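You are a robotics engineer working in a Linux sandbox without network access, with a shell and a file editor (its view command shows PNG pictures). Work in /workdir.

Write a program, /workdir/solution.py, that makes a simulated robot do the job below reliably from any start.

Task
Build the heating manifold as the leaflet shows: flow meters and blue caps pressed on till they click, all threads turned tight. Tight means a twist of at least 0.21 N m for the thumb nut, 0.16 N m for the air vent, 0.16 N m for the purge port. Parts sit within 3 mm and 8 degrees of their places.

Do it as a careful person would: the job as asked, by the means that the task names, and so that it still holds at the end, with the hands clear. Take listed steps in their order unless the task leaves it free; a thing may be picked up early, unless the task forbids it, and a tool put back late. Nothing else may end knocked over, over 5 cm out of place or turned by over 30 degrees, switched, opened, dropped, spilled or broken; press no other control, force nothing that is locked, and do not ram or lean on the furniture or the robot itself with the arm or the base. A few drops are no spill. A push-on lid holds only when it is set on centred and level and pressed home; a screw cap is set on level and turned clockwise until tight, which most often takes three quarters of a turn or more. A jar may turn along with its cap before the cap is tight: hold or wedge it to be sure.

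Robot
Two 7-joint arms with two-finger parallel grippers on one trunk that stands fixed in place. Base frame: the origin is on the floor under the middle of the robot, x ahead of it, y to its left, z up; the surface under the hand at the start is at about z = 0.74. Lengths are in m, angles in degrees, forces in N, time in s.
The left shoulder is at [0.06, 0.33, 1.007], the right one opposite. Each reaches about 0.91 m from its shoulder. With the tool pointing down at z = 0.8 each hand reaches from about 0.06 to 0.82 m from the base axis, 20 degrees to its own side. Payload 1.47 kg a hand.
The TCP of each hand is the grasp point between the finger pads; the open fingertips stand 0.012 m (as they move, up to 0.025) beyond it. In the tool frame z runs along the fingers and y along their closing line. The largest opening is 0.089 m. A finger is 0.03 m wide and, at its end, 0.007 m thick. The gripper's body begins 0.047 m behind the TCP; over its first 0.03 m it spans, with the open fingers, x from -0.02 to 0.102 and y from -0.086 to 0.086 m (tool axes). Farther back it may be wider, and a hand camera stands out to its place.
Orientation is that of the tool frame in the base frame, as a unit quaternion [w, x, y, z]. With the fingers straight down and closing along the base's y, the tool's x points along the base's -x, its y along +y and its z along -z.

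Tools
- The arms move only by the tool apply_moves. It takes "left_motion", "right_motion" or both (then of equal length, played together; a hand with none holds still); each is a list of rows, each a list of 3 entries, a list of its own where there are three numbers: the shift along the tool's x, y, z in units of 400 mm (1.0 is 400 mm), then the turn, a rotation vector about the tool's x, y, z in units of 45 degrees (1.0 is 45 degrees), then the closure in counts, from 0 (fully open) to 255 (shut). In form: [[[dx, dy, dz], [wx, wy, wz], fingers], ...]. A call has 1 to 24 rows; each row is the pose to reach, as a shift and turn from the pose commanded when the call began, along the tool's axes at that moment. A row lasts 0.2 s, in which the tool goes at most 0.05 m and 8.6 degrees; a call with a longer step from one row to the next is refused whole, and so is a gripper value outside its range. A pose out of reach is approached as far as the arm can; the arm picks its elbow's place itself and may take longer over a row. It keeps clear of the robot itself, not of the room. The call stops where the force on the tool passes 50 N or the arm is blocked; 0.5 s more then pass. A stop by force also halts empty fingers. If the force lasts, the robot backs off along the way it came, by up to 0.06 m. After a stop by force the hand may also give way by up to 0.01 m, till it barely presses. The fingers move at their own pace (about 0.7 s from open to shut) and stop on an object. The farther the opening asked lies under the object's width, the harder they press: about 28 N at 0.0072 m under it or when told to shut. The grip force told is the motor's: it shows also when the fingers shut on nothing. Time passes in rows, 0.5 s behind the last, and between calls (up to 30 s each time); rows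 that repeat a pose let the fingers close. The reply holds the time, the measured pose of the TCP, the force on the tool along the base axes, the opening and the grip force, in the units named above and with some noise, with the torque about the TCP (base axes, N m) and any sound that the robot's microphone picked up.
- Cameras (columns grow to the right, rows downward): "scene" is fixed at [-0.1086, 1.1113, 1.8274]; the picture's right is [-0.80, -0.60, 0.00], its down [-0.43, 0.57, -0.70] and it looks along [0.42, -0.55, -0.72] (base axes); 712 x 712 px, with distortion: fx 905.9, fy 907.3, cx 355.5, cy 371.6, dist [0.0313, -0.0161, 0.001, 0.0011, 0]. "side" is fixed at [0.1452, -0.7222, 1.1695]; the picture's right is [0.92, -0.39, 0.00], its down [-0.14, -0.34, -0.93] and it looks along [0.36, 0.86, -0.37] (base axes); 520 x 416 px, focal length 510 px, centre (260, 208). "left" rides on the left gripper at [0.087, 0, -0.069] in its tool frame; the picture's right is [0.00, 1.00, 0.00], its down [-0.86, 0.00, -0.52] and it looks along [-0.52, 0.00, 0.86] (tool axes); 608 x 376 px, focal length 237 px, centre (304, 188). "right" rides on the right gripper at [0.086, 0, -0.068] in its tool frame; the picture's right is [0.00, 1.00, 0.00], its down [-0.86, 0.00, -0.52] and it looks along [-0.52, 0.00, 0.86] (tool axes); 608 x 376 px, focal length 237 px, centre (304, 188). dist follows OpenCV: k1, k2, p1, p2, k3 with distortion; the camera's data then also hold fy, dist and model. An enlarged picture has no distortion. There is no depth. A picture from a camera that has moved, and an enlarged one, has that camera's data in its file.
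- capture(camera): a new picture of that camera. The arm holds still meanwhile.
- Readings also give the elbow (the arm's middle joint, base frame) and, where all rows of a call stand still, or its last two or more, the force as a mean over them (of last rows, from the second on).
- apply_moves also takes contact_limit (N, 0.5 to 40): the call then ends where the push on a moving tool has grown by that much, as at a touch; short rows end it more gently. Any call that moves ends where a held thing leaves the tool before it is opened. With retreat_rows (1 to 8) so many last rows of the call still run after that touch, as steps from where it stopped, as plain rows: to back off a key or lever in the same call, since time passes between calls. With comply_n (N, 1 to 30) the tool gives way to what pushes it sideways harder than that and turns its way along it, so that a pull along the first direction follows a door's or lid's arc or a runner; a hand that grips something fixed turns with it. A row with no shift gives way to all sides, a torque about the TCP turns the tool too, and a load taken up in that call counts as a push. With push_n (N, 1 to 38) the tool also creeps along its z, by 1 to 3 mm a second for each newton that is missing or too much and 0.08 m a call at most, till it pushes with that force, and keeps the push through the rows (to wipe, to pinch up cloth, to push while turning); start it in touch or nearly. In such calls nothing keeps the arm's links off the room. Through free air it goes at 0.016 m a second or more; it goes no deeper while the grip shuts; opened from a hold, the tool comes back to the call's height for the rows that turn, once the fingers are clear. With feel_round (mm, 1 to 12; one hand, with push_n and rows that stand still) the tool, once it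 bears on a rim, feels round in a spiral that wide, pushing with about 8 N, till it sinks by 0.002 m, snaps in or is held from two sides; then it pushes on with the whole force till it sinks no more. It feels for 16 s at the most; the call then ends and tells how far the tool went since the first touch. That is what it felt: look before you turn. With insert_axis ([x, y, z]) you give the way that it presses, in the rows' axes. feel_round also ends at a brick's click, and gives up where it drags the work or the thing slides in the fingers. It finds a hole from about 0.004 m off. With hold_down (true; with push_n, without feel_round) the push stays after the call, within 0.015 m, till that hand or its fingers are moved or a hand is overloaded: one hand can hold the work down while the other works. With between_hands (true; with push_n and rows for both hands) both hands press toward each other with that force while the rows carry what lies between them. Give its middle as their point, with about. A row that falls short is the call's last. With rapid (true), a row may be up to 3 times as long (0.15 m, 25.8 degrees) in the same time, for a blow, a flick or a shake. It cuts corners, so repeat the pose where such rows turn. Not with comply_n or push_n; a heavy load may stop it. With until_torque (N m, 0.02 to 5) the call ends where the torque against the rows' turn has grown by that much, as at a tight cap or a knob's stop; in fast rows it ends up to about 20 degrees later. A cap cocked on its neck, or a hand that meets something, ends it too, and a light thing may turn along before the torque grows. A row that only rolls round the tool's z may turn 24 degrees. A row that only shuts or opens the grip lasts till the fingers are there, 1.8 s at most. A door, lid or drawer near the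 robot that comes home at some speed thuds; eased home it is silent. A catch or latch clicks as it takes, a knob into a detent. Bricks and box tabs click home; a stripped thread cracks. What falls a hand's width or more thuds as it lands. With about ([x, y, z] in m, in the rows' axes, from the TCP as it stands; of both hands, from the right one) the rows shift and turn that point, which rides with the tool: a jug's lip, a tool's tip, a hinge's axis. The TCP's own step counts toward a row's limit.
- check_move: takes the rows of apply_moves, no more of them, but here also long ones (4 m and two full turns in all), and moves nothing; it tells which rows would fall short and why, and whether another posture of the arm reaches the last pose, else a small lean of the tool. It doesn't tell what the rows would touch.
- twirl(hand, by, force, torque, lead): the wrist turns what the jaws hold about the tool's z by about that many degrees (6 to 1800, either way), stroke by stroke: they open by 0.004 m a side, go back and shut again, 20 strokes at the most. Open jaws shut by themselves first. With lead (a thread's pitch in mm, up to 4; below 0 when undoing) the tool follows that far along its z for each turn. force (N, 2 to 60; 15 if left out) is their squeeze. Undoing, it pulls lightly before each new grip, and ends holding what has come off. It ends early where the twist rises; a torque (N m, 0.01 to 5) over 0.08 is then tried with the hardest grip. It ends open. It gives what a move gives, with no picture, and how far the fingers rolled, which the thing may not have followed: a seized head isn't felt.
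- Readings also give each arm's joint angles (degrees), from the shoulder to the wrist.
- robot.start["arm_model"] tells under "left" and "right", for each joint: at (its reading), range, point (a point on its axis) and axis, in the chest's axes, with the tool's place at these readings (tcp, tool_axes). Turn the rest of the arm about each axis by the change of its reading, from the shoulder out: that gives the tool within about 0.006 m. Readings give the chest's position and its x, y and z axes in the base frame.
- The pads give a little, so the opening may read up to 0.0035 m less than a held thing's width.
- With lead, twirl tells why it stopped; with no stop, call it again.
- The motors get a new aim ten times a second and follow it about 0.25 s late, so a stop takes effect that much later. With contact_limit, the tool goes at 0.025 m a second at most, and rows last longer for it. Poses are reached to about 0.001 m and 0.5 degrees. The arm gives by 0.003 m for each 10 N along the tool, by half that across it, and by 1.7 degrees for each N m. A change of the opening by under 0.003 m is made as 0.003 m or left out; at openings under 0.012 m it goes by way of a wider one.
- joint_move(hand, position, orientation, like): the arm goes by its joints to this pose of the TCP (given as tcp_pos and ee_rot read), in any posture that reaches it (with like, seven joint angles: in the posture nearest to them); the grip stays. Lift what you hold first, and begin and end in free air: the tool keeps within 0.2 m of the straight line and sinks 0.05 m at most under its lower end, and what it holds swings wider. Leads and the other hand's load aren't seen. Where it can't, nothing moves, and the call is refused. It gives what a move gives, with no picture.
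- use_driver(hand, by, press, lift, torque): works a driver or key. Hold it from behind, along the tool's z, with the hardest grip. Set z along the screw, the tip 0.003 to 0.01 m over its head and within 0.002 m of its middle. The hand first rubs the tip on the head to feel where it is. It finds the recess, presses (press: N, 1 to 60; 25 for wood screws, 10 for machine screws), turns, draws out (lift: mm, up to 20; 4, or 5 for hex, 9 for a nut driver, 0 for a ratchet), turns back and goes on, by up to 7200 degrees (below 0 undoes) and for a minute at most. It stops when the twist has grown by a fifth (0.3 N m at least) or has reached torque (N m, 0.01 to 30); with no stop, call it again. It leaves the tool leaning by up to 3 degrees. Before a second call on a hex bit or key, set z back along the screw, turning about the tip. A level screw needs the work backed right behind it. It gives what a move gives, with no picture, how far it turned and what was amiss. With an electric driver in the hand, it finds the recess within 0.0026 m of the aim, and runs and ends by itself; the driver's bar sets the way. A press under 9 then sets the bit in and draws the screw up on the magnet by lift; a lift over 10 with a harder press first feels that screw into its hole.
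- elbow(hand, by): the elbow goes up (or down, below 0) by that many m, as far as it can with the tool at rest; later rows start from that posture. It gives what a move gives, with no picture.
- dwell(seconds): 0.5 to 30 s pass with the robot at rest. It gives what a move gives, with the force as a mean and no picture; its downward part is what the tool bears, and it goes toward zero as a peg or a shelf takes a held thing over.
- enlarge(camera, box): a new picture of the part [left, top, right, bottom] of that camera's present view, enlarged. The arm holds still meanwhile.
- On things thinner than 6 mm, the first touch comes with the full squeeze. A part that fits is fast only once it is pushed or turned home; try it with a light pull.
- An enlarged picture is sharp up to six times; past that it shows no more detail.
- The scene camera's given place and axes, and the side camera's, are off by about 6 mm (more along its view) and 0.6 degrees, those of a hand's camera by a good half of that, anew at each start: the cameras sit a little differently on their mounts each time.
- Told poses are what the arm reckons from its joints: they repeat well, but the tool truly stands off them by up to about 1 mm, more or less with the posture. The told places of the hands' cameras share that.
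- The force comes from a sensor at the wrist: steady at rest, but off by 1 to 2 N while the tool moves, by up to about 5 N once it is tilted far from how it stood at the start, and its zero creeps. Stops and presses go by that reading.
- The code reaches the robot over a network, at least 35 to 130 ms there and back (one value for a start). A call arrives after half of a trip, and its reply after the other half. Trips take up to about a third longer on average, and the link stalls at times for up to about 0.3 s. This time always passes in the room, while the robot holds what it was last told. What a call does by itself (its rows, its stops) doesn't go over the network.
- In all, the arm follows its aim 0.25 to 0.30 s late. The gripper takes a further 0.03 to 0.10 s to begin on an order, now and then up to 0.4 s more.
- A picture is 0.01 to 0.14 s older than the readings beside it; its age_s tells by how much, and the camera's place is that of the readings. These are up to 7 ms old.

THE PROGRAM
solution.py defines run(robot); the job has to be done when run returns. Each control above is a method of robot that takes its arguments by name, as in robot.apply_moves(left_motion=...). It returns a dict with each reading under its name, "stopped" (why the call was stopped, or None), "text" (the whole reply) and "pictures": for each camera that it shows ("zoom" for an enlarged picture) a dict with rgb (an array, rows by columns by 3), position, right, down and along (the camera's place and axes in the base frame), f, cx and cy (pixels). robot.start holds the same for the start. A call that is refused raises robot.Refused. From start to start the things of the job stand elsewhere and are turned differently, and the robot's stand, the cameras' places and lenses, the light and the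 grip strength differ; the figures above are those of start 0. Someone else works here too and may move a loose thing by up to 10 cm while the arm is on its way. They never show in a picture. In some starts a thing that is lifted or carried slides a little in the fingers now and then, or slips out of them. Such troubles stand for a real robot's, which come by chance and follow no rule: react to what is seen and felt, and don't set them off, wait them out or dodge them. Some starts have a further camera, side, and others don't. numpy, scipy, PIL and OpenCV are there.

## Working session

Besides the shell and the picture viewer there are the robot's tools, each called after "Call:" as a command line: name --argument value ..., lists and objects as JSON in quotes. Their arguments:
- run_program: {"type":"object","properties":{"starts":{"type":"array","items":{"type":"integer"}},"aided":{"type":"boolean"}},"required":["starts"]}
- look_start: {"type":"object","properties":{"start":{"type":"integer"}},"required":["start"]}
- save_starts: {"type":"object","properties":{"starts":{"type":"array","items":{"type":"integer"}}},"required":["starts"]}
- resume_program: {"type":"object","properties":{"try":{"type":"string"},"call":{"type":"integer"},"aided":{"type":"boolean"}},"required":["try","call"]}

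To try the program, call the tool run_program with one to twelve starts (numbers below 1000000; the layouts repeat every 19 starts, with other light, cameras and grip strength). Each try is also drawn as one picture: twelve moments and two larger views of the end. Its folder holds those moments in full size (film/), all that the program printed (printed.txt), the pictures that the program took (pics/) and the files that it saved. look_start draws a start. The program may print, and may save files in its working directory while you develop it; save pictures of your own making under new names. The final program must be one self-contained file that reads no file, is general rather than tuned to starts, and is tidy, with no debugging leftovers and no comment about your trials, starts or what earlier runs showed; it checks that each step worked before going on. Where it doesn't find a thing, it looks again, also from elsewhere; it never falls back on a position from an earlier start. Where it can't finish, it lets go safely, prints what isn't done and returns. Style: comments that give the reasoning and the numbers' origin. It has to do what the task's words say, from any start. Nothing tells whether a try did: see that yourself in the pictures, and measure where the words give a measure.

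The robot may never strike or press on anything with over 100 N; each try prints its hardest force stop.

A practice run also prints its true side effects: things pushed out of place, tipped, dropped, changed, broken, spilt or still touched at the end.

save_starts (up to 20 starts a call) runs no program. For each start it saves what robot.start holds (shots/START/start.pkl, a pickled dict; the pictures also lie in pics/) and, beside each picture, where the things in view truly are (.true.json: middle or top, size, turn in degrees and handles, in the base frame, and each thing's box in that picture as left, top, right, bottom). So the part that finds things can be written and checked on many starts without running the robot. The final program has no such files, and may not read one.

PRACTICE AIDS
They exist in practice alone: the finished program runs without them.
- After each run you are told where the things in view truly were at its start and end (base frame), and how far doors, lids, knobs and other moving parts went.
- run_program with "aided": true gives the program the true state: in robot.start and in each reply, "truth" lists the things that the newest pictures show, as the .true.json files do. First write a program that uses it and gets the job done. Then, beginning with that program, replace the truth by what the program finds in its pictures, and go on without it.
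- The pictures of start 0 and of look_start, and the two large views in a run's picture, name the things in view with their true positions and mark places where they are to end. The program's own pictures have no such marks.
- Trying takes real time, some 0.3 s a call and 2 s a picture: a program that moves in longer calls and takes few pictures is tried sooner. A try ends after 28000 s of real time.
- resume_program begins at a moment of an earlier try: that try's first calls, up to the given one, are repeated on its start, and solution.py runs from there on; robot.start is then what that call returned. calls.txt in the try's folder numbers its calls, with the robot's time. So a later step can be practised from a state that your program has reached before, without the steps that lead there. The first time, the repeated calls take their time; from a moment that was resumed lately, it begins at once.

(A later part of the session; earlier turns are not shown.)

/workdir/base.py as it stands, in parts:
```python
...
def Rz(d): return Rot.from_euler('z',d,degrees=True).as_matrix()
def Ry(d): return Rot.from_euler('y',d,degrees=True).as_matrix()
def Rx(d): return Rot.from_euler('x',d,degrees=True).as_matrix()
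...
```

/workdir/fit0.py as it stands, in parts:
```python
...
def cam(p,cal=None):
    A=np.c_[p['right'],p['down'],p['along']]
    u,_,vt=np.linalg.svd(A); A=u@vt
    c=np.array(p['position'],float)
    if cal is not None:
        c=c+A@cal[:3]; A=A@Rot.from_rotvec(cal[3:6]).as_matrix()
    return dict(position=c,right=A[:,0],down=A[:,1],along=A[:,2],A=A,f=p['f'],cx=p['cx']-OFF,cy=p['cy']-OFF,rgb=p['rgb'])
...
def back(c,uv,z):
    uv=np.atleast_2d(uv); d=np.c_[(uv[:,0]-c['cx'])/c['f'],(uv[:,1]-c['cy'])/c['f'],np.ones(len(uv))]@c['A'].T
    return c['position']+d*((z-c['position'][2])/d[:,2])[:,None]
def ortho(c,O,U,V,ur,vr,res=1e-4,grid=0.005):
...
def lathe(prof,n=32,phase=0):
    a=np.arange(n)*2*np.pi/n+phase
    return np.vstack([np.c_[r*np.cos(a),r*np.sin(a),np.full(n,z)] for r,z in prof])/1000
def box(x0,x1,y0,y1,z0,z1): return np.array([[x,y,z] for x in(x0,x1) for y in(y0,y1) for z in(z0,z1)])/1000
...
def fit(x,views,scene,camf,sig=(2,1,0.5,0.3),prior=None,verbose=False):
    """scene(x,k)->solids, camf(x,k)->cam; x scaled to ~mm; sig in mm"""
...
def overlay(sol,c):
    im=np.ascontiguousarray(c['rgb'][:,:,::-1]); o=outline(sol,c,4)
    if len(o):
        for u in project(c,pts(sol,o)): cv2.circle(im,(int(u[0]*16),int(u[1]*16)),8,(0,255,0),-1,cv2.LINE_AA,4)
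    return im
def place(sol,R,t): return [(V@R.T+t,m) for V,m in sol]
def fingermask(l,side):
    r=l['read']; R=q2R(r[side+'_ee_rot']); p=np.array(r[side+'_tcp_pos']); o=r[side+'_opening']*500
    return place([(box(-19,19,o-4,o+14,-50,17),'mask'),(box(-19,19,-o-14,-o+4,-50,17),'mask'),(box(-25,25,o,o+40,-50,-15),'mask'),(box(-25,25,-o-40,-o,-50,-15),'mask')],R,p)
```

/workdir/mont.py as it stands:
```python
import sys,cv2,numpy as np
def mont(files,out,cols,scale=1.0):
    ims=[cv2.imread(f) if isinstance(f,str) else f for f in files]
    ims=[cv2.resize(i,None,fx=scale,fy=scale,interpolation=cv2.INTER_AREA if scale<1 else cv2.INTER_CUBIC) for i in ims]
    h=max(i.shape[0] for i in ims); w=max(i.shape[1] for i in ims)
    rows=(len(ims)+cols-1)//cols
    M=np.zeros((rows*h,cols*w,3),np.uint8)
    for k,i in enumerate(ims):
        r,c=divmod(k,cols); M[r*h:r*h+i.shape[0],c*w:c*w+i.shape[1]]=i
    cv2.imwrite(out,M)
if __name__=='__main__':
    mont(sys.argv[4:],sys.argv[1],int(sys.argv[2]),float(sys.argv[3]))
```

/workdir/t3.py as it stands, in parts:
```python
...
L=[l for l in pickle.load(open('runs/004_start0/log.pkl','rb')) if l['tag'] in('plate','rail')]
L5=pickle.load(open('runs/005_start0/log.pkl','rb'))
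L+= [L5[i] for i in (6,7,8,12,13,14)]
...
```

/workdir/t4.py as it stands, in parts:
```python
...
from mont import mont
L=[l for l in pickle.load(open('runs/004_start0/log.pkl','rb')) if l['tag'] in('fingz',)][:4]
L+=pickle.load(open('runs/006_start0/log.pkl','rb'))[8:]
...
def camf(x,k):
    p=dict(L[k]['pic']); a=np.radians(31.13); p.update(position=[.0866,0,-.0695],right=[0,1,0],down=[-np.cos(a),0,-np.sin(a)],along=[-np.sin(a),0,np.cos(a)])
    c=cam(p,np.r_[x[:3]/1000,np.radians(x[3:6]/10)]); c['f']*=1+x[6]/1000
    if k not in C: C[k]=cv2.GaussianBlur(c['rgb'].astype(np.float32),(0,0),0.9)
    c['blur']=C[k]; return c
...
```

View /workdir/v/a.png

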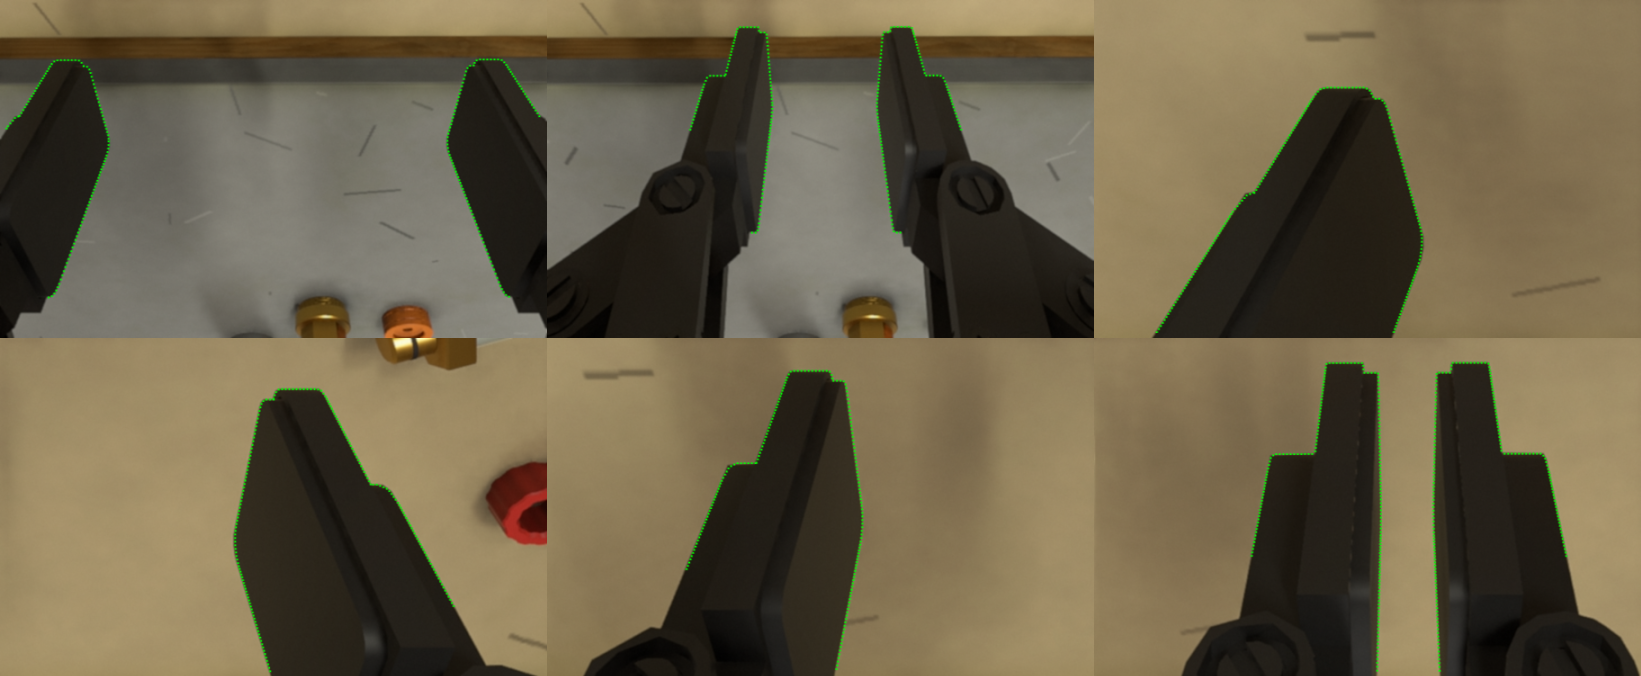

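```bash
cd /workdir; cat > t5.py <<'E'
import t4
from t4 import *
X=[]
for s in range(19):
  d=pickle.load(open(f'shots/{s}/start.pkl','rb'))
  for h in('left','right'):
    t4.L[:]=[dict(pic=d['pictures'][h],read={'left_opening':d[h+'_opening']})]; t4.C.clear()
    y=np.array([12,14.89,1.59,4.07,2.13,15.39,4.18,6.96,7.37,7.39,13.93,38,0])
    x=fit(np.zeros(6),[0],lambda x,k:scene(np.r_[x,0,y],k),lambda x,k:camf(np.r_[x,0,y],k),sig=(4,3,2,1,0.5,0.3),prior=[.2,.2,.2,.2,.2,.2])
    X.append(x)
X=np.array(X); print(X[:8].round(1)); print(X.mean(0),X.std(0),abs(X).max(0))
E
python3 t5.py
cat > t6.py <<'E'
from fit0 import *
from mont import mont
L=[l for l in pickle.load(open('runs/004_start0/log.pkl','rb')) if l['tag'] in('plate','rail')]
L5=pickle.load(open('runs/005_start0/log.pkl','rb'))
L=[L[i] for i in (1,7,13,21,22,24,25,27,28)]+L5[15:23]
names='x y yaw w h e0 e1 hx0 hx1 hR cr ce p0 p1 p2 p3 colr colh bor boh hole outr oute oz bx by byaw bl bw bh hp hr'.split()
x=np.array([456,481.5,0,16,32,-130,130,-145,143,19.5,15,-163,-75,-25,25,80,15,36,10.5,48,6.5,8,39,16, 450,581,0,120,25,16,60,6.5])
cal=np.r_[np.array([-.6,1.1,0.3])/1000,np.radians([-.21,-.17,.14])]
X=Ry(90); Y=Rx(90)
def scene(x,k):
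    p=dict(zip(names,x)); l=L[k]; m=p['h']/2000
    w,h=p['w'],p['h']; a=np.linspace(0,np.pi/2,3); 
    body=np.array([(e,s*(w-2.5+2.5*np.cos(t)),h/2+u*(h/2-2.5+2.5*np.sin(t))) for e in(p['e0'],p['e1']) for s in(1,-1) for u in(1,-1) for t in a])/1000
    S=[(body,'steel'),(lathe([(p['hR'],p['hx0']),(p['hR'],p['e0'])],6,np.pi/6)@X.T+[0,0,m],'brass'),(lathe([(p['hR'],p['hx1']),(p['hR'],p['e1'])],6,np.pi/6)@X.T+[0,0,m],'brass'),
       (lathe([(p['cr'],p['hx0']),(p['cr'],p['ce']+2),(p['cr']-2,p['ce'])])@X.T+[0,0,m],'red')]
    for i in range(4):
        o=[p['p%d'%i]/1000,0,0]
        S+=[(lathe([(p['colr'],h),(p['colr'],p['colh'])])+o,'brass'),(lathe([(p['bor'],p['colh']),(p['bor'],p['boh'])])+o,'brass'),(lathe([(p['hole'],p['boh']-.1),(p['hole'],p['boh']+.05)])+o,'hole')]
        if i<3: S+=[(lathe([(p['outr'],24),(p['outr'],p['oute'])])@Y.T+o+[0,0,p['oz']/1000],'red')]
    B=[(box(-p['bl'],p['bl'],-p['bw'],p['bw'],0,p['bh']),'wood')]+[(lathe([(p['hr'],p['bh']-.1),(p['hr'],p['bh']+.05)])+[p['hp']*(i-1.5)/1000,0,0],'hole') for i in range(4)]
    return place(S,Rz(p['yaw']/3),[p['x']/1e3,p['y']/1e3,.74])+place(B,Rz(p['byaw']/3),[p['bx']/1e3,p['by']/1e3,.74])+fingermask(l,'left')
C={k:cam(L[k]['pic'],cal) for k in range(len(L))}
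c=C[15]; print(back(c,np.array([[118,743-676],[245,743-676],[371,742-676],[499,741-676],[75,797-676],[538,797-676]])/0.9,0.756))
c=C[16]; print(back(c,np.array([[603,841-676],[730,841-676],[856,841-676],[984,841-676]])/0.9-[547/.9,0],0.756))
prior=np.full(len(x),1e-2); prior[[names.index('p0')]]=1e8
x=fit(x,range(len(L)),scene,lambda x,k:C[k],sig=(4,3,2,1.5,1,0.7,0.5),verbose=True,prior=prior)
print({n:round(float(v),1) for n,v in zip(names,x)})
mont([overlay(scene(x,k),C[k]) for k in(1,2,4,9,10,11,13,14,16)],'v/a.png',3,0.9)
E
python3 t6.py
```

```text
[[-1.2  2.1  1.2  1.2  0.5  0.8]
 [ 0.2 -0.1 -8.5 -0.4 -1.  -3.1]
 [-1.6 -0.7 -4.7 -1.   2.9  3.1]
 [ 2.1  1.6  1.6  1.5 -2.   0.9]
 [-1.3  3.4 -3.1  0.3  1.3  0.2]
 [-2.   0.8  4.7  1.6 -0.2  0.3]
 [ 3.6 -0.8 -6.7 -0.1  1.6  1.1]
 [ 0.7 -1.6  4.3  0.1 -0.2  0.8]]
[-0.1436  0.807  -0.4612  0.5786  0.0626 -0.0016] [2.2457 2.0461 3.6501 0.7737 1.3637 1.639 ] [5.4627 4.8208 8.4517 2.2638 2.9132 3.9366]
[[0.5263 0.58   0.756 ]
 [0.465  0.5804 0.756 ]
 [0.4043 0.5804 0.756 ]
 [0.3428 0.5804 0.756 ]
 [0.5558 0.6045 0.756 ]
 [0.3123 0.6062 0.756 ]]
[[0.3424 0.5769 0.756 ]
 [0.4045 0.5767 0.756 ]
 [0.4658 0.5765 0.756 ]
 [0.5277 0.5763 0.756 ]]
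4 6405 rms 1.068 sup 0.89
3 6160 rms 0.839 sup 0.88
2 6092 rms 0.626 sup 0.86
1.5 6039 rms 0.533 sup 0.84
1 6122 rms 0.463 sup 0.8
0.7 6030 rms 0.413 sup 0.76
0.5 6025 rms 0.385 sup 0.71
{'x': 455.1, 'y': 479.8, 'yaw': 0.1, 'w': 13.7, 'h': 35.2, 'e0': -126.4, 'e1': 138.1, 'hx0': -142.9, 'hx1': 138.2, 'hR': 21.3, 'cr': 14.8, 'ce': -161.2, 'p0': -75.0, 'p1': -24.9, 'p2': 25.3, 'p3': 83.1, 'colr': 14.6, 'colh': 39.3, 'bor': 10.3, 'boh': 48.4, 'hole': 10.0, 'outr': 8.0, 'oute': 34.1, 'oz': 18.8, 'bx': 447.2, 'by': 580.2, 'byaw': -0.4, 'bl': 108.0, 'bw': 24.7, 'bh': 19.2, 'hp': 59.9, 'hr': 5.4}
```

View /workdir/v/a.png

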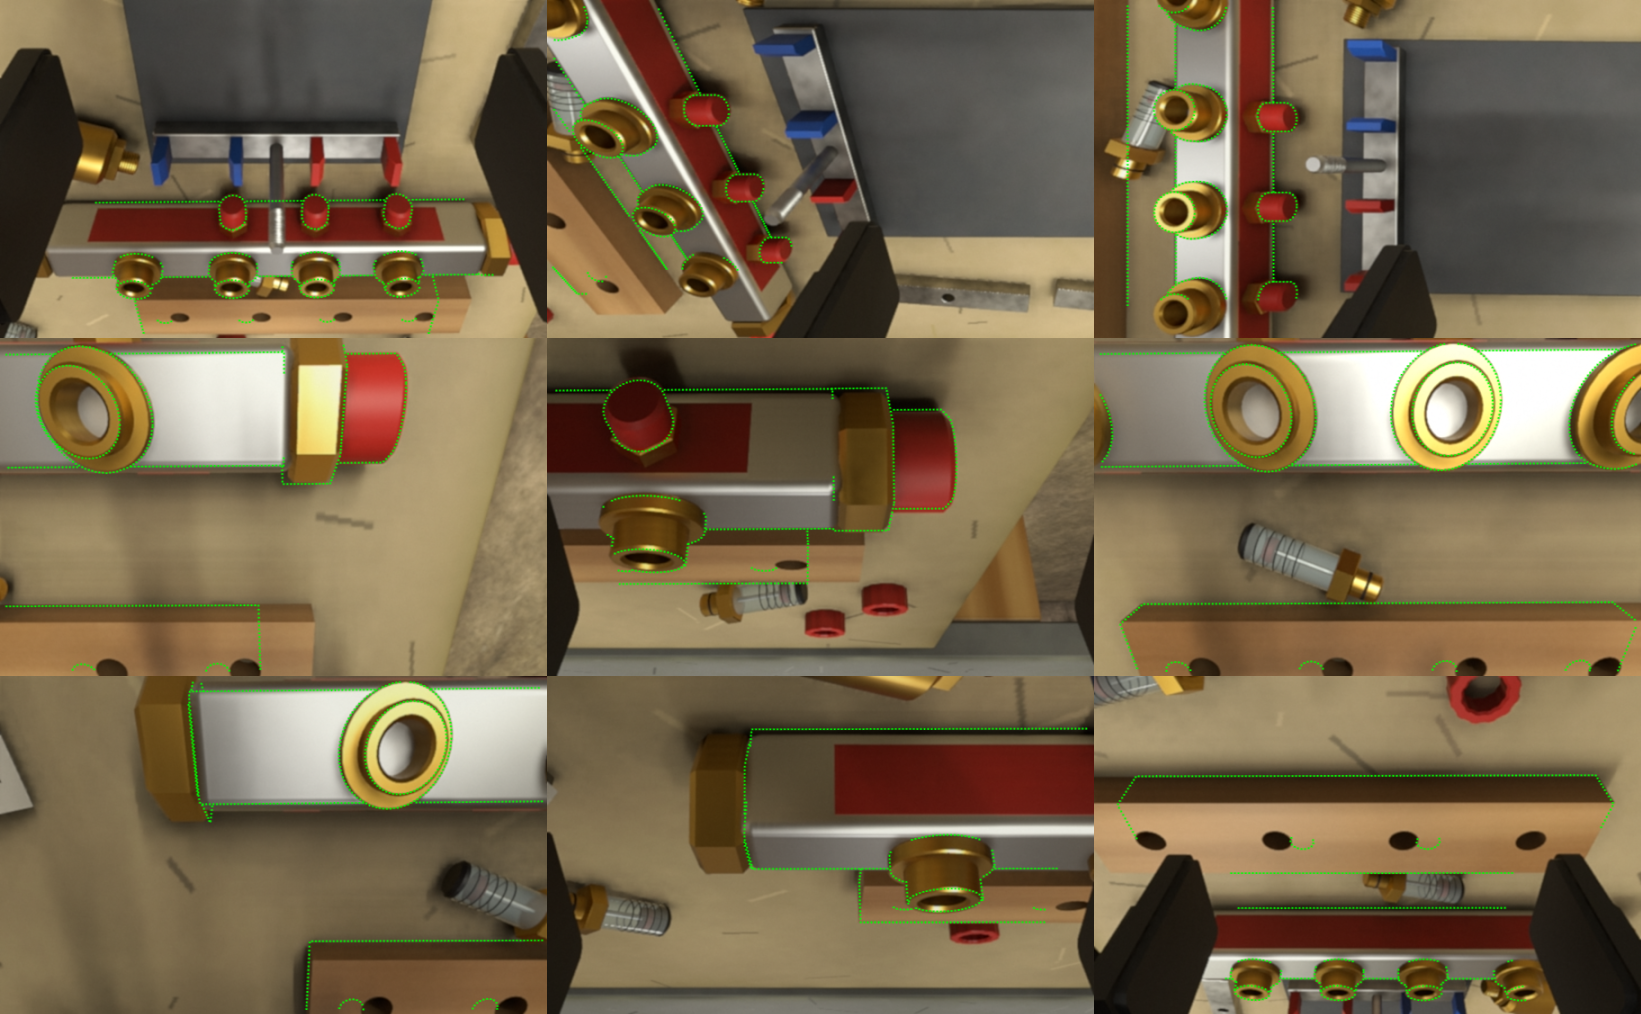

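```bash
cd /workdir; python3 - <<'E'
s=open('t6.py').read()
s=s.replace("[456,481.5,0,16,32,-130,130,-145,143,19.5,15,-163,-75,-25,25,80,15,36,10.5,48,6.5,8,39,16, 450,581,0,120,25,16,60,6.5]","[460.1,479.8,0,16,32,-133,133,-148,147,20.5,14.8,-166.5,-80,-30,20,78,14.6,37.3,10.3,46.4,6.5,8,36,16, 434.5,580,0,120,25,19,60,6.3,2]").replace("hp hr'","hp hr dz'").replace("p['y']/1e3,.74])","p['y']/1e3,.74+p['dz']/1e3])").replace("sig=(4,3,2,1.5,1,0.7,0.5)","sig=(1,0.7,0.5,0.4)").replace("prior[[names.index('p0')]]=1e8","prior[[names.index(n) for n in ('p0','w','h')]]=1e8")
s=s.replace("print(back","(back")
open('t6.py','w').write(s)
E
python3 t6.py | tail -2; python3 - <<'E'
import sys; sys.path.insert(0,'/workdir')
from fit0 import *
from mont import mont
L=pickle.load(open('/workdir/runs/005_start0/log.pkl','rb')); cal=np.r_[np.array([-.6,1.1,0.3])/1000,np.radians([-.21,-.17,.14])]
a=cv2.imread('/workdir/v/a.png')[338:]
ims=[ortho(cam(L[17]['pic'],cal),[.4601,.4798,.788],[1,0,0],[0,1,0],(-.05,.032),(-.02,.02),1e-4),ortho(cam(L[20]['pic'],cal),[.4601,.4638,.74],[1,0,0],[0,0,1],(.06,.16),(-.005,.0438),1.22e-4)]
mont(ims,'/workdir/v/b.png',2); b=cv2.imread('/workdir/v/b.png'); w=min(a.shape[1],b.shape[1]); cv2.imwrite('/workdir/v/a.png',np.vstack([a[:,:w],b[:,:w]]))
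E
```

```text
0.4 5881 rms 0.381 sup 0.7
{'x': 460.1, 'y': 479.7, 'yaw': 0.0, 'w': 16.0, 'h': 32.0, 'e0': -133.3, 'e1': 133.6, 'hx0': -147.8, 'hx1': 146.9, 'hR': 20.8, 'cr': 14.8, 'ce': -165.9, 'p0': -80.0, 'p1': -29.8, 'p2': 20.3, 'p3': 78.1, 'colr': 14.6, 'colh': 36.5, 'bor': 9.9, 'boh': 45.6, 'hole': 7.1, 'outr': 8.0, 'oute': 34.0, 'oz': 15.8, 'bx': 435.2, 'by': 580.2, 'byaw': -0.3, 'bl': 119.9, 'bw': 24.7, 'bh': 19.1, 'hp': 60.0, 'hr': 6.9, 'dz': 3.0}
```

View /workdir/v/a.png

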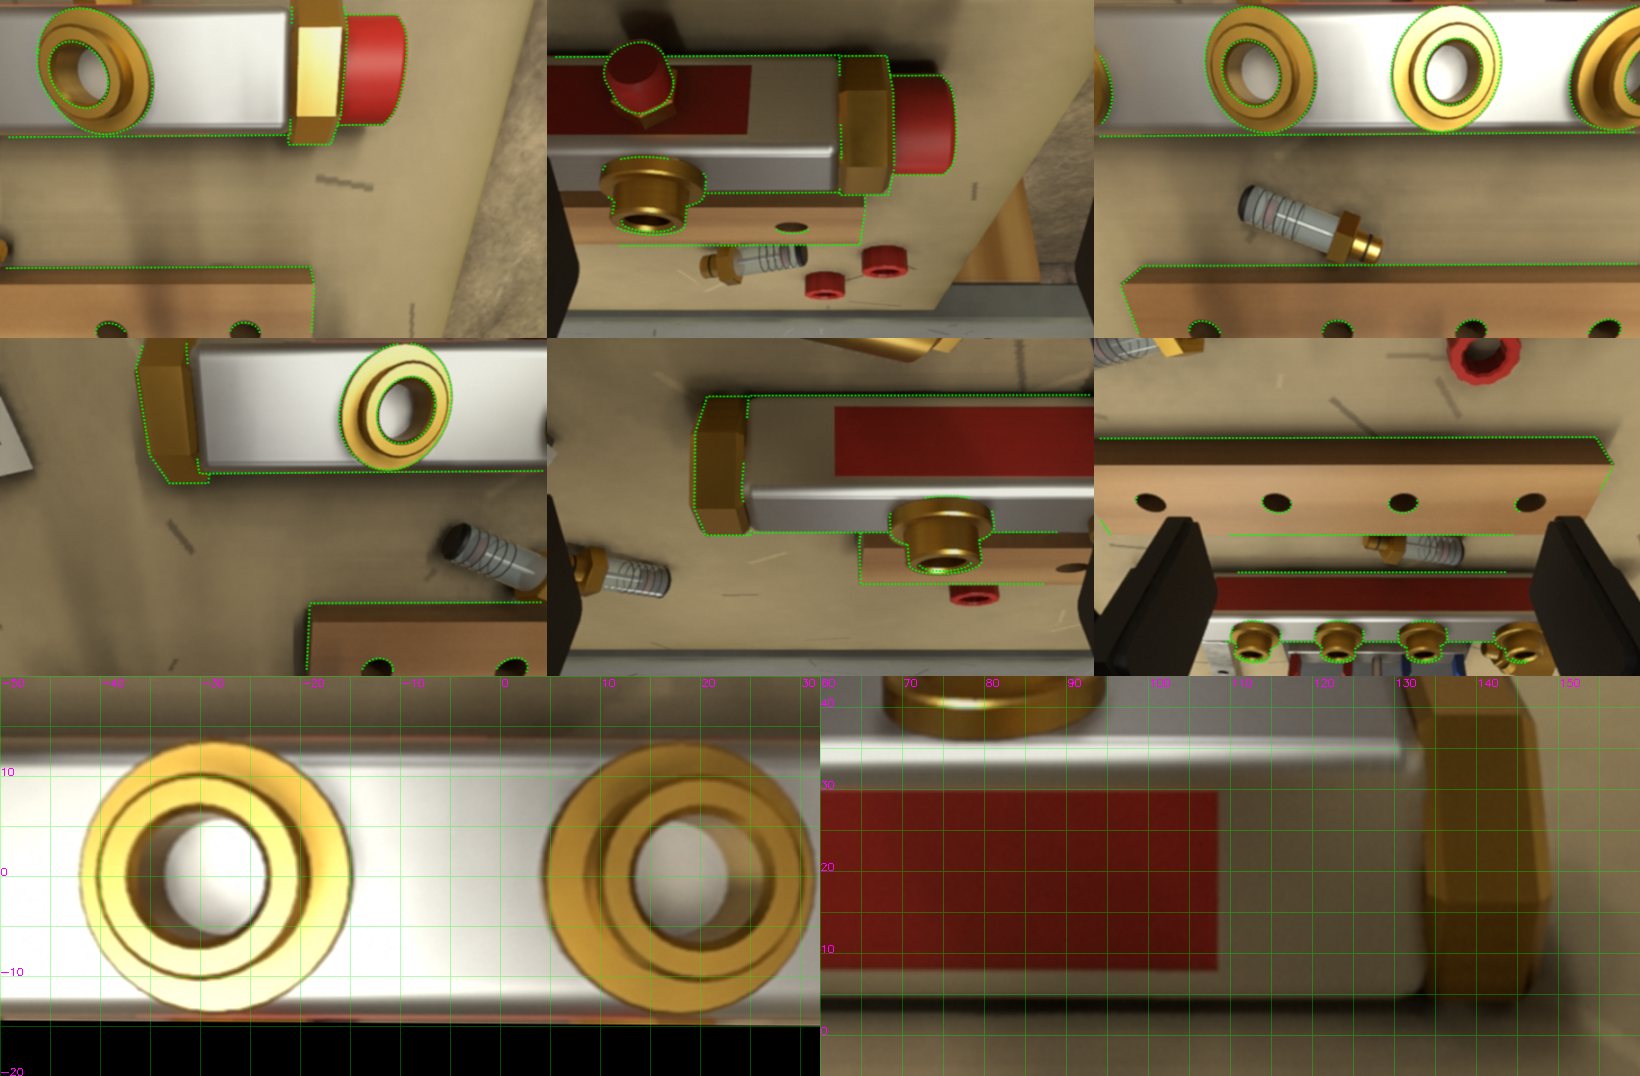

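```bash
cd /workdir
cat > exp.py <<'E'
import numpy as np, cv2, pickle
from scipy.spatial.transform import Rotation as Rot
np.set_printoptions(precision=4,suppress=True,linewidth=200)
def q2R(q): return Rot.from_quat([q[1],q[2],q[3],q[0]]).as_matrix()
def Rz(d): return Rot.from_euler('z',d,degrees=True).as_matrix()
def Ry(d): return Rot.from_euler('y',d,degrees=True).as_matrix()
DOWN=np.diag([-1.,1,-1]); UP=np.array([0,0,1.])
def tip(o): return (12+np.sqrt(55**2-(o*500-8.98)**2)-42.04)/1000
LOG=[]
class Arm:
    def __init__(s,robot,side='left'):
        s.r=robot; s.side=side; s.last=robot.start
        if side+'_tcp_pos' not in s.last: s.last=robot.dwell(seconds=0.5)
        s.g=255 if s.last[side+'_grasp_force']>5 else 255*(1-s.last[side+'_opening']/0.0889)
        s.g=float(np.clip(s.g,0,255))
    p=property(lambda s:np.array(s.last[s.side+'_tcp_pos']))
    R=property(lambda s:q2R(s.last[s.side+'_ee_rot']))
    def yaw(s):
        y=np.degrees(np.arctan2(-s.R[0,1],s.R[1,1])); sg=1 if s.side=='left' else -1
        az=np.degrees(np.arctan2(s.p[1]-sg*.33,s.p[0]-.06)); ref=az+sg*(s.last[s.side+'_joint angles'][6]+175)
        return ref+(y-ref+180)%360-180
    def show(s,tag):
        r=s.last; h=s.side
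        print(f"{tag}: t{r['time']} p{np.round(s.p*1000,1)} yaw{s.yaw():.1f} F{r[h+'_contact_force']} T{r[h+'_torque']} o{r[h+'_opening']} g{r[h+'_grasp_force']} stop={r['stopped']}",
              {k:v for k,v in r.items() if not k.startswith(('left_','right_','chest','left j','right j')) and k not in('text','pictures','truth','time','stopped')})
    def call(s,name,**kw):
        s.last=getattr(s.r,name)(**kw); return s.last
    def rows(s,rows,**kw): return s.call('apply_moves',**{s.side+'_motion':rows},**kw)
    def go(s,p=None,yaw=None,tilt=None,step=0.04,hold=1,**kw):
        p0,R0,y0=s.p,s.R,s.yaw(); p=p0 if p is None else np.array(p,float); yaw=y0 if yaw is None else yaw
        S0=Rz(-y0)@R0; S1=S0 if tilt is None else Ry(tilt)@DOWN; rv=Rot.from_matrix(S1@S0.T).as_rotvec()
        n=max(1,int(np.ceil(max(np.linalg.norm(p-p0)/step,np.hypot(yaw-y0,np.degrees(np.linalg.norm(rv)))/8))))
        P=[(p0+(p-p0)*k/n,Rz(y0+(yaw-y0)*k/n)@Rot.from_rotvec(rv*k/n).as_matrix()@S0) for k in range(1,n+1)]; P+=[P[-1]]*hold
        while P:
            c,P=P[:20],P[20:]
            r=s.rows([[(R0.T@(a-p0)/.4).tolist(),(Rot.from_matrix(R0.T@B).as_rotvec(degrees=True)/45).tolist(),s.g] for a,B in c],**kw)
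            if r['stopped']: break
            p0,R0=c[-1]
        return r
    def to(s,p,yaw=None,tilt=None):
        s.go(p,yaw,tilt); s.go(p,yaw,tilt)
    def grip(s,o):
        s.g=255*(1-o/0.0889); return s.still(2)
    def still(s,n=2,**kw): return s.rows([[[0,0,0],[0,0,0],s.g]]*n,**kw)
    def up(s,z): return s.go([*s.p[:2],z])
    def snap(s,tag,box=None,cam=None):
        cam=cam or s.side
        p=s.r.capture(camera=cam)['pictures'][cam] if box is None else s.r.enlarge(camera=cam,box=box)['pictures']['zoom']
        LOG.append(dict(tag=tag,pic=p,read={k:v for k,v in s.last.items() if k not in('pictures','text')}))
def dump(): pickle.dump(LOG,open('log.pkl','wb'))
HB=[224,150,384,300]
def PL(x,y,z): return np.array([.45195,.27295,.74])+Rz(-0.65)@np.array([x,y,z])/1000
def pick(A,xy,yaw,ztip,w,spare=0.016,safe=0.9):
    A.up(safe); A.go([*xy,safe],yaw,0); A.grip(w+spare); z=ztip+tip(w)
    A.to([*xy,z+0.04],yaw,0); A.go([*xy,z],yaw,0,contact_limit=10); A.show('down'); A.grip(0); A.show('shut'); A.up(safe); A.still(3); A.show('lifted')
E
cat exp.py > solution.py; cat >> solution.py <<'E'
def run(robot):
    A=Arm(robot)
    for xy,yaw,side in (((.4551,.4797),180,-1),((.495,-.0074),179,1)):
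        pick(A,xy,yaw,.74+.020,.032,spare=.012)
        A.snap('held')
        T=PL(side*42.3,5,0); z=.74+.014+.018+tip(.032)
        A.go([*T[:2],.9],89.35); A.to([*T[:2],z+.028],89.35,0); A.show('over'); A.snap('over')
        A.go([*T[:2],z-.008],contact_limit=10); A.show('touch'); A.still(3); A.show('rest')
        A.grip(.044); A.show('open'); A.up(.9)
    for xy,yaw,y in (((.322,.348),83,122.7),((.312,.21),81,-122.7)):
        pick(A,xy,yaw,.742,.02)
        A.snap('held',HB)
        T=PL(0,y,0); z=.74+.076+tip(.02)
        A.go([*T[:2],.9],179.35); A.to([*T[:2],z+.003],179.35,0); A.show('over'); A.snap('over',HB)
        A.go([*T[:2],z-.04],contact_limit=5); A.show('touch'); A.still(3); A.show('rest')
        A.grip(.03); A.up(.9)
    pick(A,(.607,.14),90,.745,.03)
    T=PL(0,-122.7,0); z=.74+.079+tip(.03)
    A.go([*T[:2],.9],179.35); A.to([*T[:2],z+.003],179.35,0); A.show('over'); A.snap('over',HB)
    A.go([*T[:2],z-.03],contact_limit=4); A.show('touch'); A.still(3); A.show('rest'); A.snap('on',HB)
    dump()
E
```

```text
(no output)
```

Call:
run_program --starts '[0]'

```text
start 0: the program ran to its end; ended at 131 s after 89 calls; force stops 0; side effects: mf nut is still touched; picture: runs/007_start0/film.png
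truly, at the start (base frame, m): back plate middle [0.452, 0.273, 0.777], turned -90.0 degrees; supply bar middle [0.451, 0.473, 0.764], turned 0.0 degrees; return bar middle [0.49, 0.0, 0.764], turned -1.0 degrees; clamp strap middle [0.322, 0.348, 0.745], turned -7.0 degrees; clamp strap middle [0.312, 0.21, 0.745], turned -9.0 degrees; lock ring middle [0.297, 0.681, 0.746], turned 53.0 degrees; valve insert middle [0.298, -0.233, 0.754], turned 32.0 degrees; lock ring middle [0.33, 0.738, 0.746], turned 57.0 degrees; valve insert middle [0.317, 0.072, 0.754], turned 54.0 degrees; lock ring middle [0.491, 0.655, 0.746], turned -175.0 degrees; valve insert middle [0.421, 0.087, 0.754], turned 44.0 degrees; thumb nut middle [0.607, 0.14, 0.747], turned 133.0 degrees; thumb nut middle [0.673, -0.105, 0.747], turned 84.0 degrees; flow meter middle [0.672, 0.62, 0.749], turned 134.0 degrees; valve cap middle [0.464, -0.289, 0.756], turned 177.0 degrees; flow meter middle [0.369, 0.663, 0.749], turned -164.0 degrees
truly, at the end (base frame, m): back plate middle [0.452, 0.273, 0.777], turned -90.0 degrees; supply bar middle [0.403, 0.283, 0.778], turned -91.0 degrees; return bar middle [0.502, 0.282, 0.778], turned -90.0 degrees; clamp strap middle [0.453, 0.396, 0.793], turned 90.0 degrees; clamp strap middle [0.452, 0.151, 0.793], turned 90.0 degrees; lock ring middle [0.297, 0.681, 0.746], turned 53.0 degrees; valve insert middle [0.298, -0.233, 0.754], turned 32.0 degrees; lock ring middle [0.33, 0.738, 0.746], turned 57.0 degrees; valve insert middle [0.317, 0.072, 0.754], turned 54.0 degrees; lock ring middle [0.491, 0.655, 0.746], turned -175.0 degrees; valve insert middle [0.421, 0.087, 0.754], turned 44.0 degrees; thumb nut middle [0.451, 0.151, 0.812], turned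 -137.0 degrees; thumb nut middle [0.673, -0.105, 0.747], turned 84.0 degrees; flow meter middle [0.672, 0.62, 0.749], turned 134.0 degrees; valve cap middle [0.464, -0.289, 0.756], turned 177.0 degrees; flow meter middle [0.369, 0.663, 0.749], turned -164.0 degrees
0.0] o0.0201 g28.3 stop=None {}
touch: t77.0 p[452.2 395.4 813.9] yaw179.5 F[-0.4, -0.5, 0.5] T[0.06, -0.06, 0.0] o0.0201 g27.7 stop=stopped in row 2 (left hand): the force on the tool changed by as much as was asked; the commanded pose now lies on the row's line, as far along as the tool got {'stopped in row 2 (left hand)': "the force on the tool changed by as much as was asked; the commanded pose now lies on the row's line, as far along as the tool got"}
rest: t78.2 p[452.4 395.4 813.9] yaw179.5 F[-0.1, -0.3, -0.1] T[0.04, 0.01, 0.01] o0.0201 g28.1 stop=None {}
down: t91.4 p[312.  210.1 767.8] yaw80.9 F[0.3, -0.1, 0.2] T[0.02, 0.05, 0.0] o0.0361 g0.1 stop=None {}
shut: t93.0 p[312.  210.2 767.9] yaw80.9 F[0.5, -0.3, -0.1] T[0.04, 0.08, 0.01] o0.0201 g28.5 stop=None {}
lifted: t95.8 p[312.2 210.5 900.1] yaw80.9 F[0.4, -0.3, -0.5] T[0.05, 0.07, 0.0] o0.0201 g28.2 stop=None {}
over: t101.6 p[451.1 150.2 844.2] yaw179.3 F[0.4, -0.1, -0.7] T[0.02, 0.06, 0.0] o0.0201 g27.9 stop=None {}
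touch: t103.9 p[450.7 150.6 815.3] yaw179.4 F[0.8, -0.4, 0.2] T[0.03, 0.03, -0.01] o0.0201 g27.5 stop=stopped in row 2 (left hand): the force on the tool changed by as much as was asked; the commanded pose now lies on the row's line, as far along as the tool got {'stopped in row 2 (left hand)': "the force on the tool changed by as much as was asked; the commanded pose now lies on the row's line, as far along as the tool got"}
rest: t105.1 p[450.8 150.6 815.3] yaw179.5 F[0.5, -0.2, -0.1] T[0.04, 0.04, 0.01] o0.0201 g28.3 stop=None {}
down: t118.2 p[607.1 139.9 770.1] yaw90.2 F[0.4, -0.3, -0.3] T[0.05, 0.06, 0.0] o0.046 g0.1 stop=None {}
shut: t119.6 p[606.8 140.3 770.1] yaw90.1 F[0.0, -0.1, -0.2] T[0.05, 0.05, 0.0] o0.0293 g28.1 stop=None {}
lifted: t122.5 p[606.6 140.6 899.9] yaw90.1 F[0.3, -0.1, -1.2] T[0.03, 0.04, 0.01] o0.0293 g27.7 stop=None {}
over: t128.0 p[451.1 149.8 846.8] yaw179.2 F[0.2, -0.2, -0.9] T[0.05, 0.03, 0.0] o0.0293 g27.9 stop=None {}
touch: t129.5 p[450.7 150.5 835.7] yaw179.2 F[-0.3, 0.0, 0.4] T[0.05, 0.05, 0.0] o0.0293 g28.0 stop=stopped in row 1 (left hand): the force on the tool changed by as much as was asked; the commanded pose now lies on the row's line, as far along as the tool got {'stopped in row 1 (left hand)': "the force on the tool changed by as much as was asked; the commanded pose now lies on the row's line, as far along as the tool got"}
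rest: t130.7 p[450.7 150.5 835.7] yaw179.2 F[0.3, 0.1, -0.2] T[0.0, 0.06, 0.0] o0.0293 g28.0 stop=None {}
```

```bash
cd /workdir; cut -c1-135 runs/007_start0/printed.txt | head -17; tail -3 runs/007_start0/calls.txt; cat > show.py <<'E'
import sys,pickle,glob
from mont import *
d=sorted(glob.glob('runs/%s*'%sys.argv[1]))[-1]
L=pickle.load(open(d+'/log.pkl','rb')); print(d,[(i,l['tag']) for i,l in enumerate(L)])
idx=[int(a) for a in sys.argv[4:]] or range(len(L))
mont([L[i]['pic']['rgb'][:,:,::-1] for i in idx],'v/a.png',int(sys.argv[2]),float(sys.argv[3]))
E
python3 show.py 007 3 0.8 1 3 4 5 8 9
```

```text
down: t14.1 p[454.9 479.8 784.7] yaw180.3 F[0.1, -0.2, 0.0] T[0.04, 0.02, 0.0] o0.0445 g0.0 stop=None {}
shut: t15.3 p[454.8 479.7 784.8] yaw180.2 F[-0.2, -0.5, -0.1] T[0.09, -0.16, -0.07] o0.0319 g28.1 stop=None {}
lifted: t18.0 p[455.7 479.6 900.4] yaw180.3 F[0.1, -0.2, -6.0] T[0.03, 0.01, 0.0] o0.0319 g27.4 stop=None {}
over: t23.6 p[409.4 278.6 824. ] yaw89.4 F[0.1, -0.3, -5.8] T[0.04, 0.01, 0.0] o0.0319 g28.0 stop=None {}
touch: t25.8 p[409.7 278.2 798.9] yaw89.4 F[0.3, -0.1, -5.4] T[-0.01, 0.04, -0.01] o0.0319 g28.4 stop=stopped in row 1 (left hand): the
rest: t27.0 p[410.  278.2 799.1] yaw89.4 F[0.4, -0.1, -5.6] T[0.01, 0.08, 0.01] o0.0319 g28.5 stop=None {}
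open: t28.2 p[409.7 278.2 799.1] yaw89.4 F[0.1, -0.2, -0.2] T[0.03, 0.02, 0.0] o0.0437 g0.1 stop=None {}
down: t39.7 p[494.1  -7.4 784.5] yaw179.0 F[0.0, 0.0, -0.1] T[0.0, 0.0, 0.0] o0.0437 g0.1 stop=None {}
shut: t40.9 p[493.8  -7.4 784.5] yaw179.3 F[-1.3, 0.6, 0.0] T[0.02, 0.08, 0.0] o0.0319 g28.4 stop=None {}
lifted: t43.6 p[494.5  -7.  899.9] yaw179.2 F[0.0, -0.4, -5.8] T[0.06, -0.01, 0.0] o0.0319 g28.1 stop=None {}
over: t49.2 p[493.7 277.2 824.6] yaw89.2 F[0.2, -0.4, -6.1] T[0.04, 0.04, 0.01] o0.0319 g27.7 stop=None {}
touch: t51.4 p[494.3 277.2 798.8] yaw89.4 F[0.1, -0.1, -5.9] T[0.01, 0.03, 0.01] o0.0319 g27.8 stop=stopped in row 1 (left hand): the f
rest: t52.6 p[494.3 277.3 798.9] yaw89.4 F[0.2, -0.1, -5.6] T[0.01, 0.03, 0.01] o0.0319 g27.5 stop=None {}
open: t53.9 p[495.3 277.  798.8] yaw89.0 F[0.1, 0.0, 0.0] T[0.0, 0.01, 0.0] o0.0437 g0.1 stop=None {}
down: t64.5 p[322.2 347.7 766.6] yaw82.9 F[0.2, -0.1, -0.1] T[0.02, 0.03, 0.01] o0.0357 g0.1 stop=None {}
shut: t65.9 p[322.2 347.7 766.5] yaw82.9 F[0.5, 0.2, -0.2] T[0.0, 0.06, 0.0] o0.0201 g27.9 stop=None {}
lifted: t68.7 p[321.4 347.7 899.9] yaw82.9 F[0.4, -0.3, -0.9] T[0.06, 0.06, 0.01] o0.0201 g28.4 stop=None {}
87 129.5 s apply_moves
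88 130.7 s apply_moves
89 130.8 s enlarge
runs/007_start0 [(0, 'held'), (1, 'over'), (2, 'held'), (3, 'over'), (4, 'held'), (5, 'over'), (6, 'held'), (7, 'over'), (8, 'over'), (9, 'on')]
```

View /workdir/v/a.png

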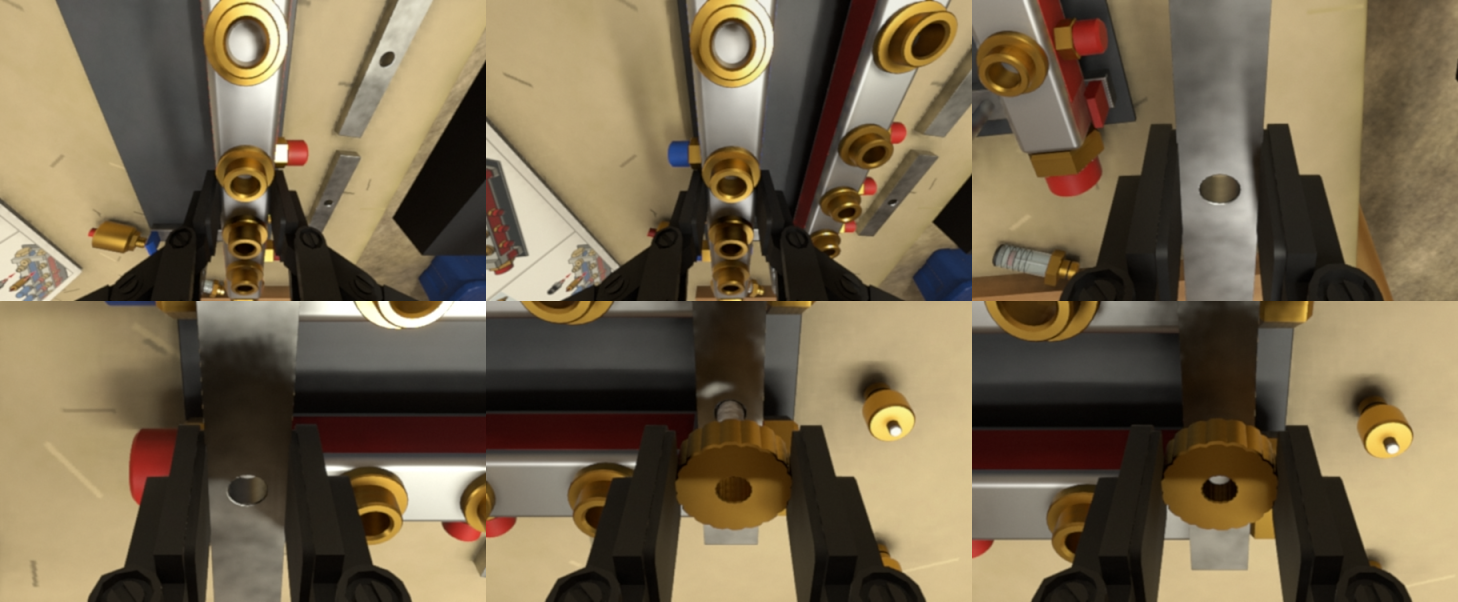

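```bash
cd /workdir; cat exp.py > solution.py; cat >> solution.py <<'E'
def tr(A,name):
    print('   ',[(t['centre'],t['yaw'],t['tilt']) for t in A.last.get('truth',[]) if t['name']==name])
def run(robot):
    A=Arm(robot); A.show('begin'); tr(A,'thumb nut')
    for k in range(3):
        r=A.rows([[[0,0,0],[0,0,(i+1)*15/45],255] for i in range(8)],push_n=4,until_torque=0.3); A.show('turn'); tr(A,'thumb nut')
        A.grip(0.038); A.rows([[[0,0,0],[0,0,-(i+1)*20/45],A.g] for i in range(6)]); A.show('back'); A.grip(0); A.show('shut')
    for k in range(3):
        r=A.call('twirl',hand='left',by=720,force=15,torque=0.35,lead=2); A.show('twirl'); print(r['text'][-400:]); tr(A,'thumb nut')
    A.snap('end',HB); dump()
E
```

```text
(no output)
```

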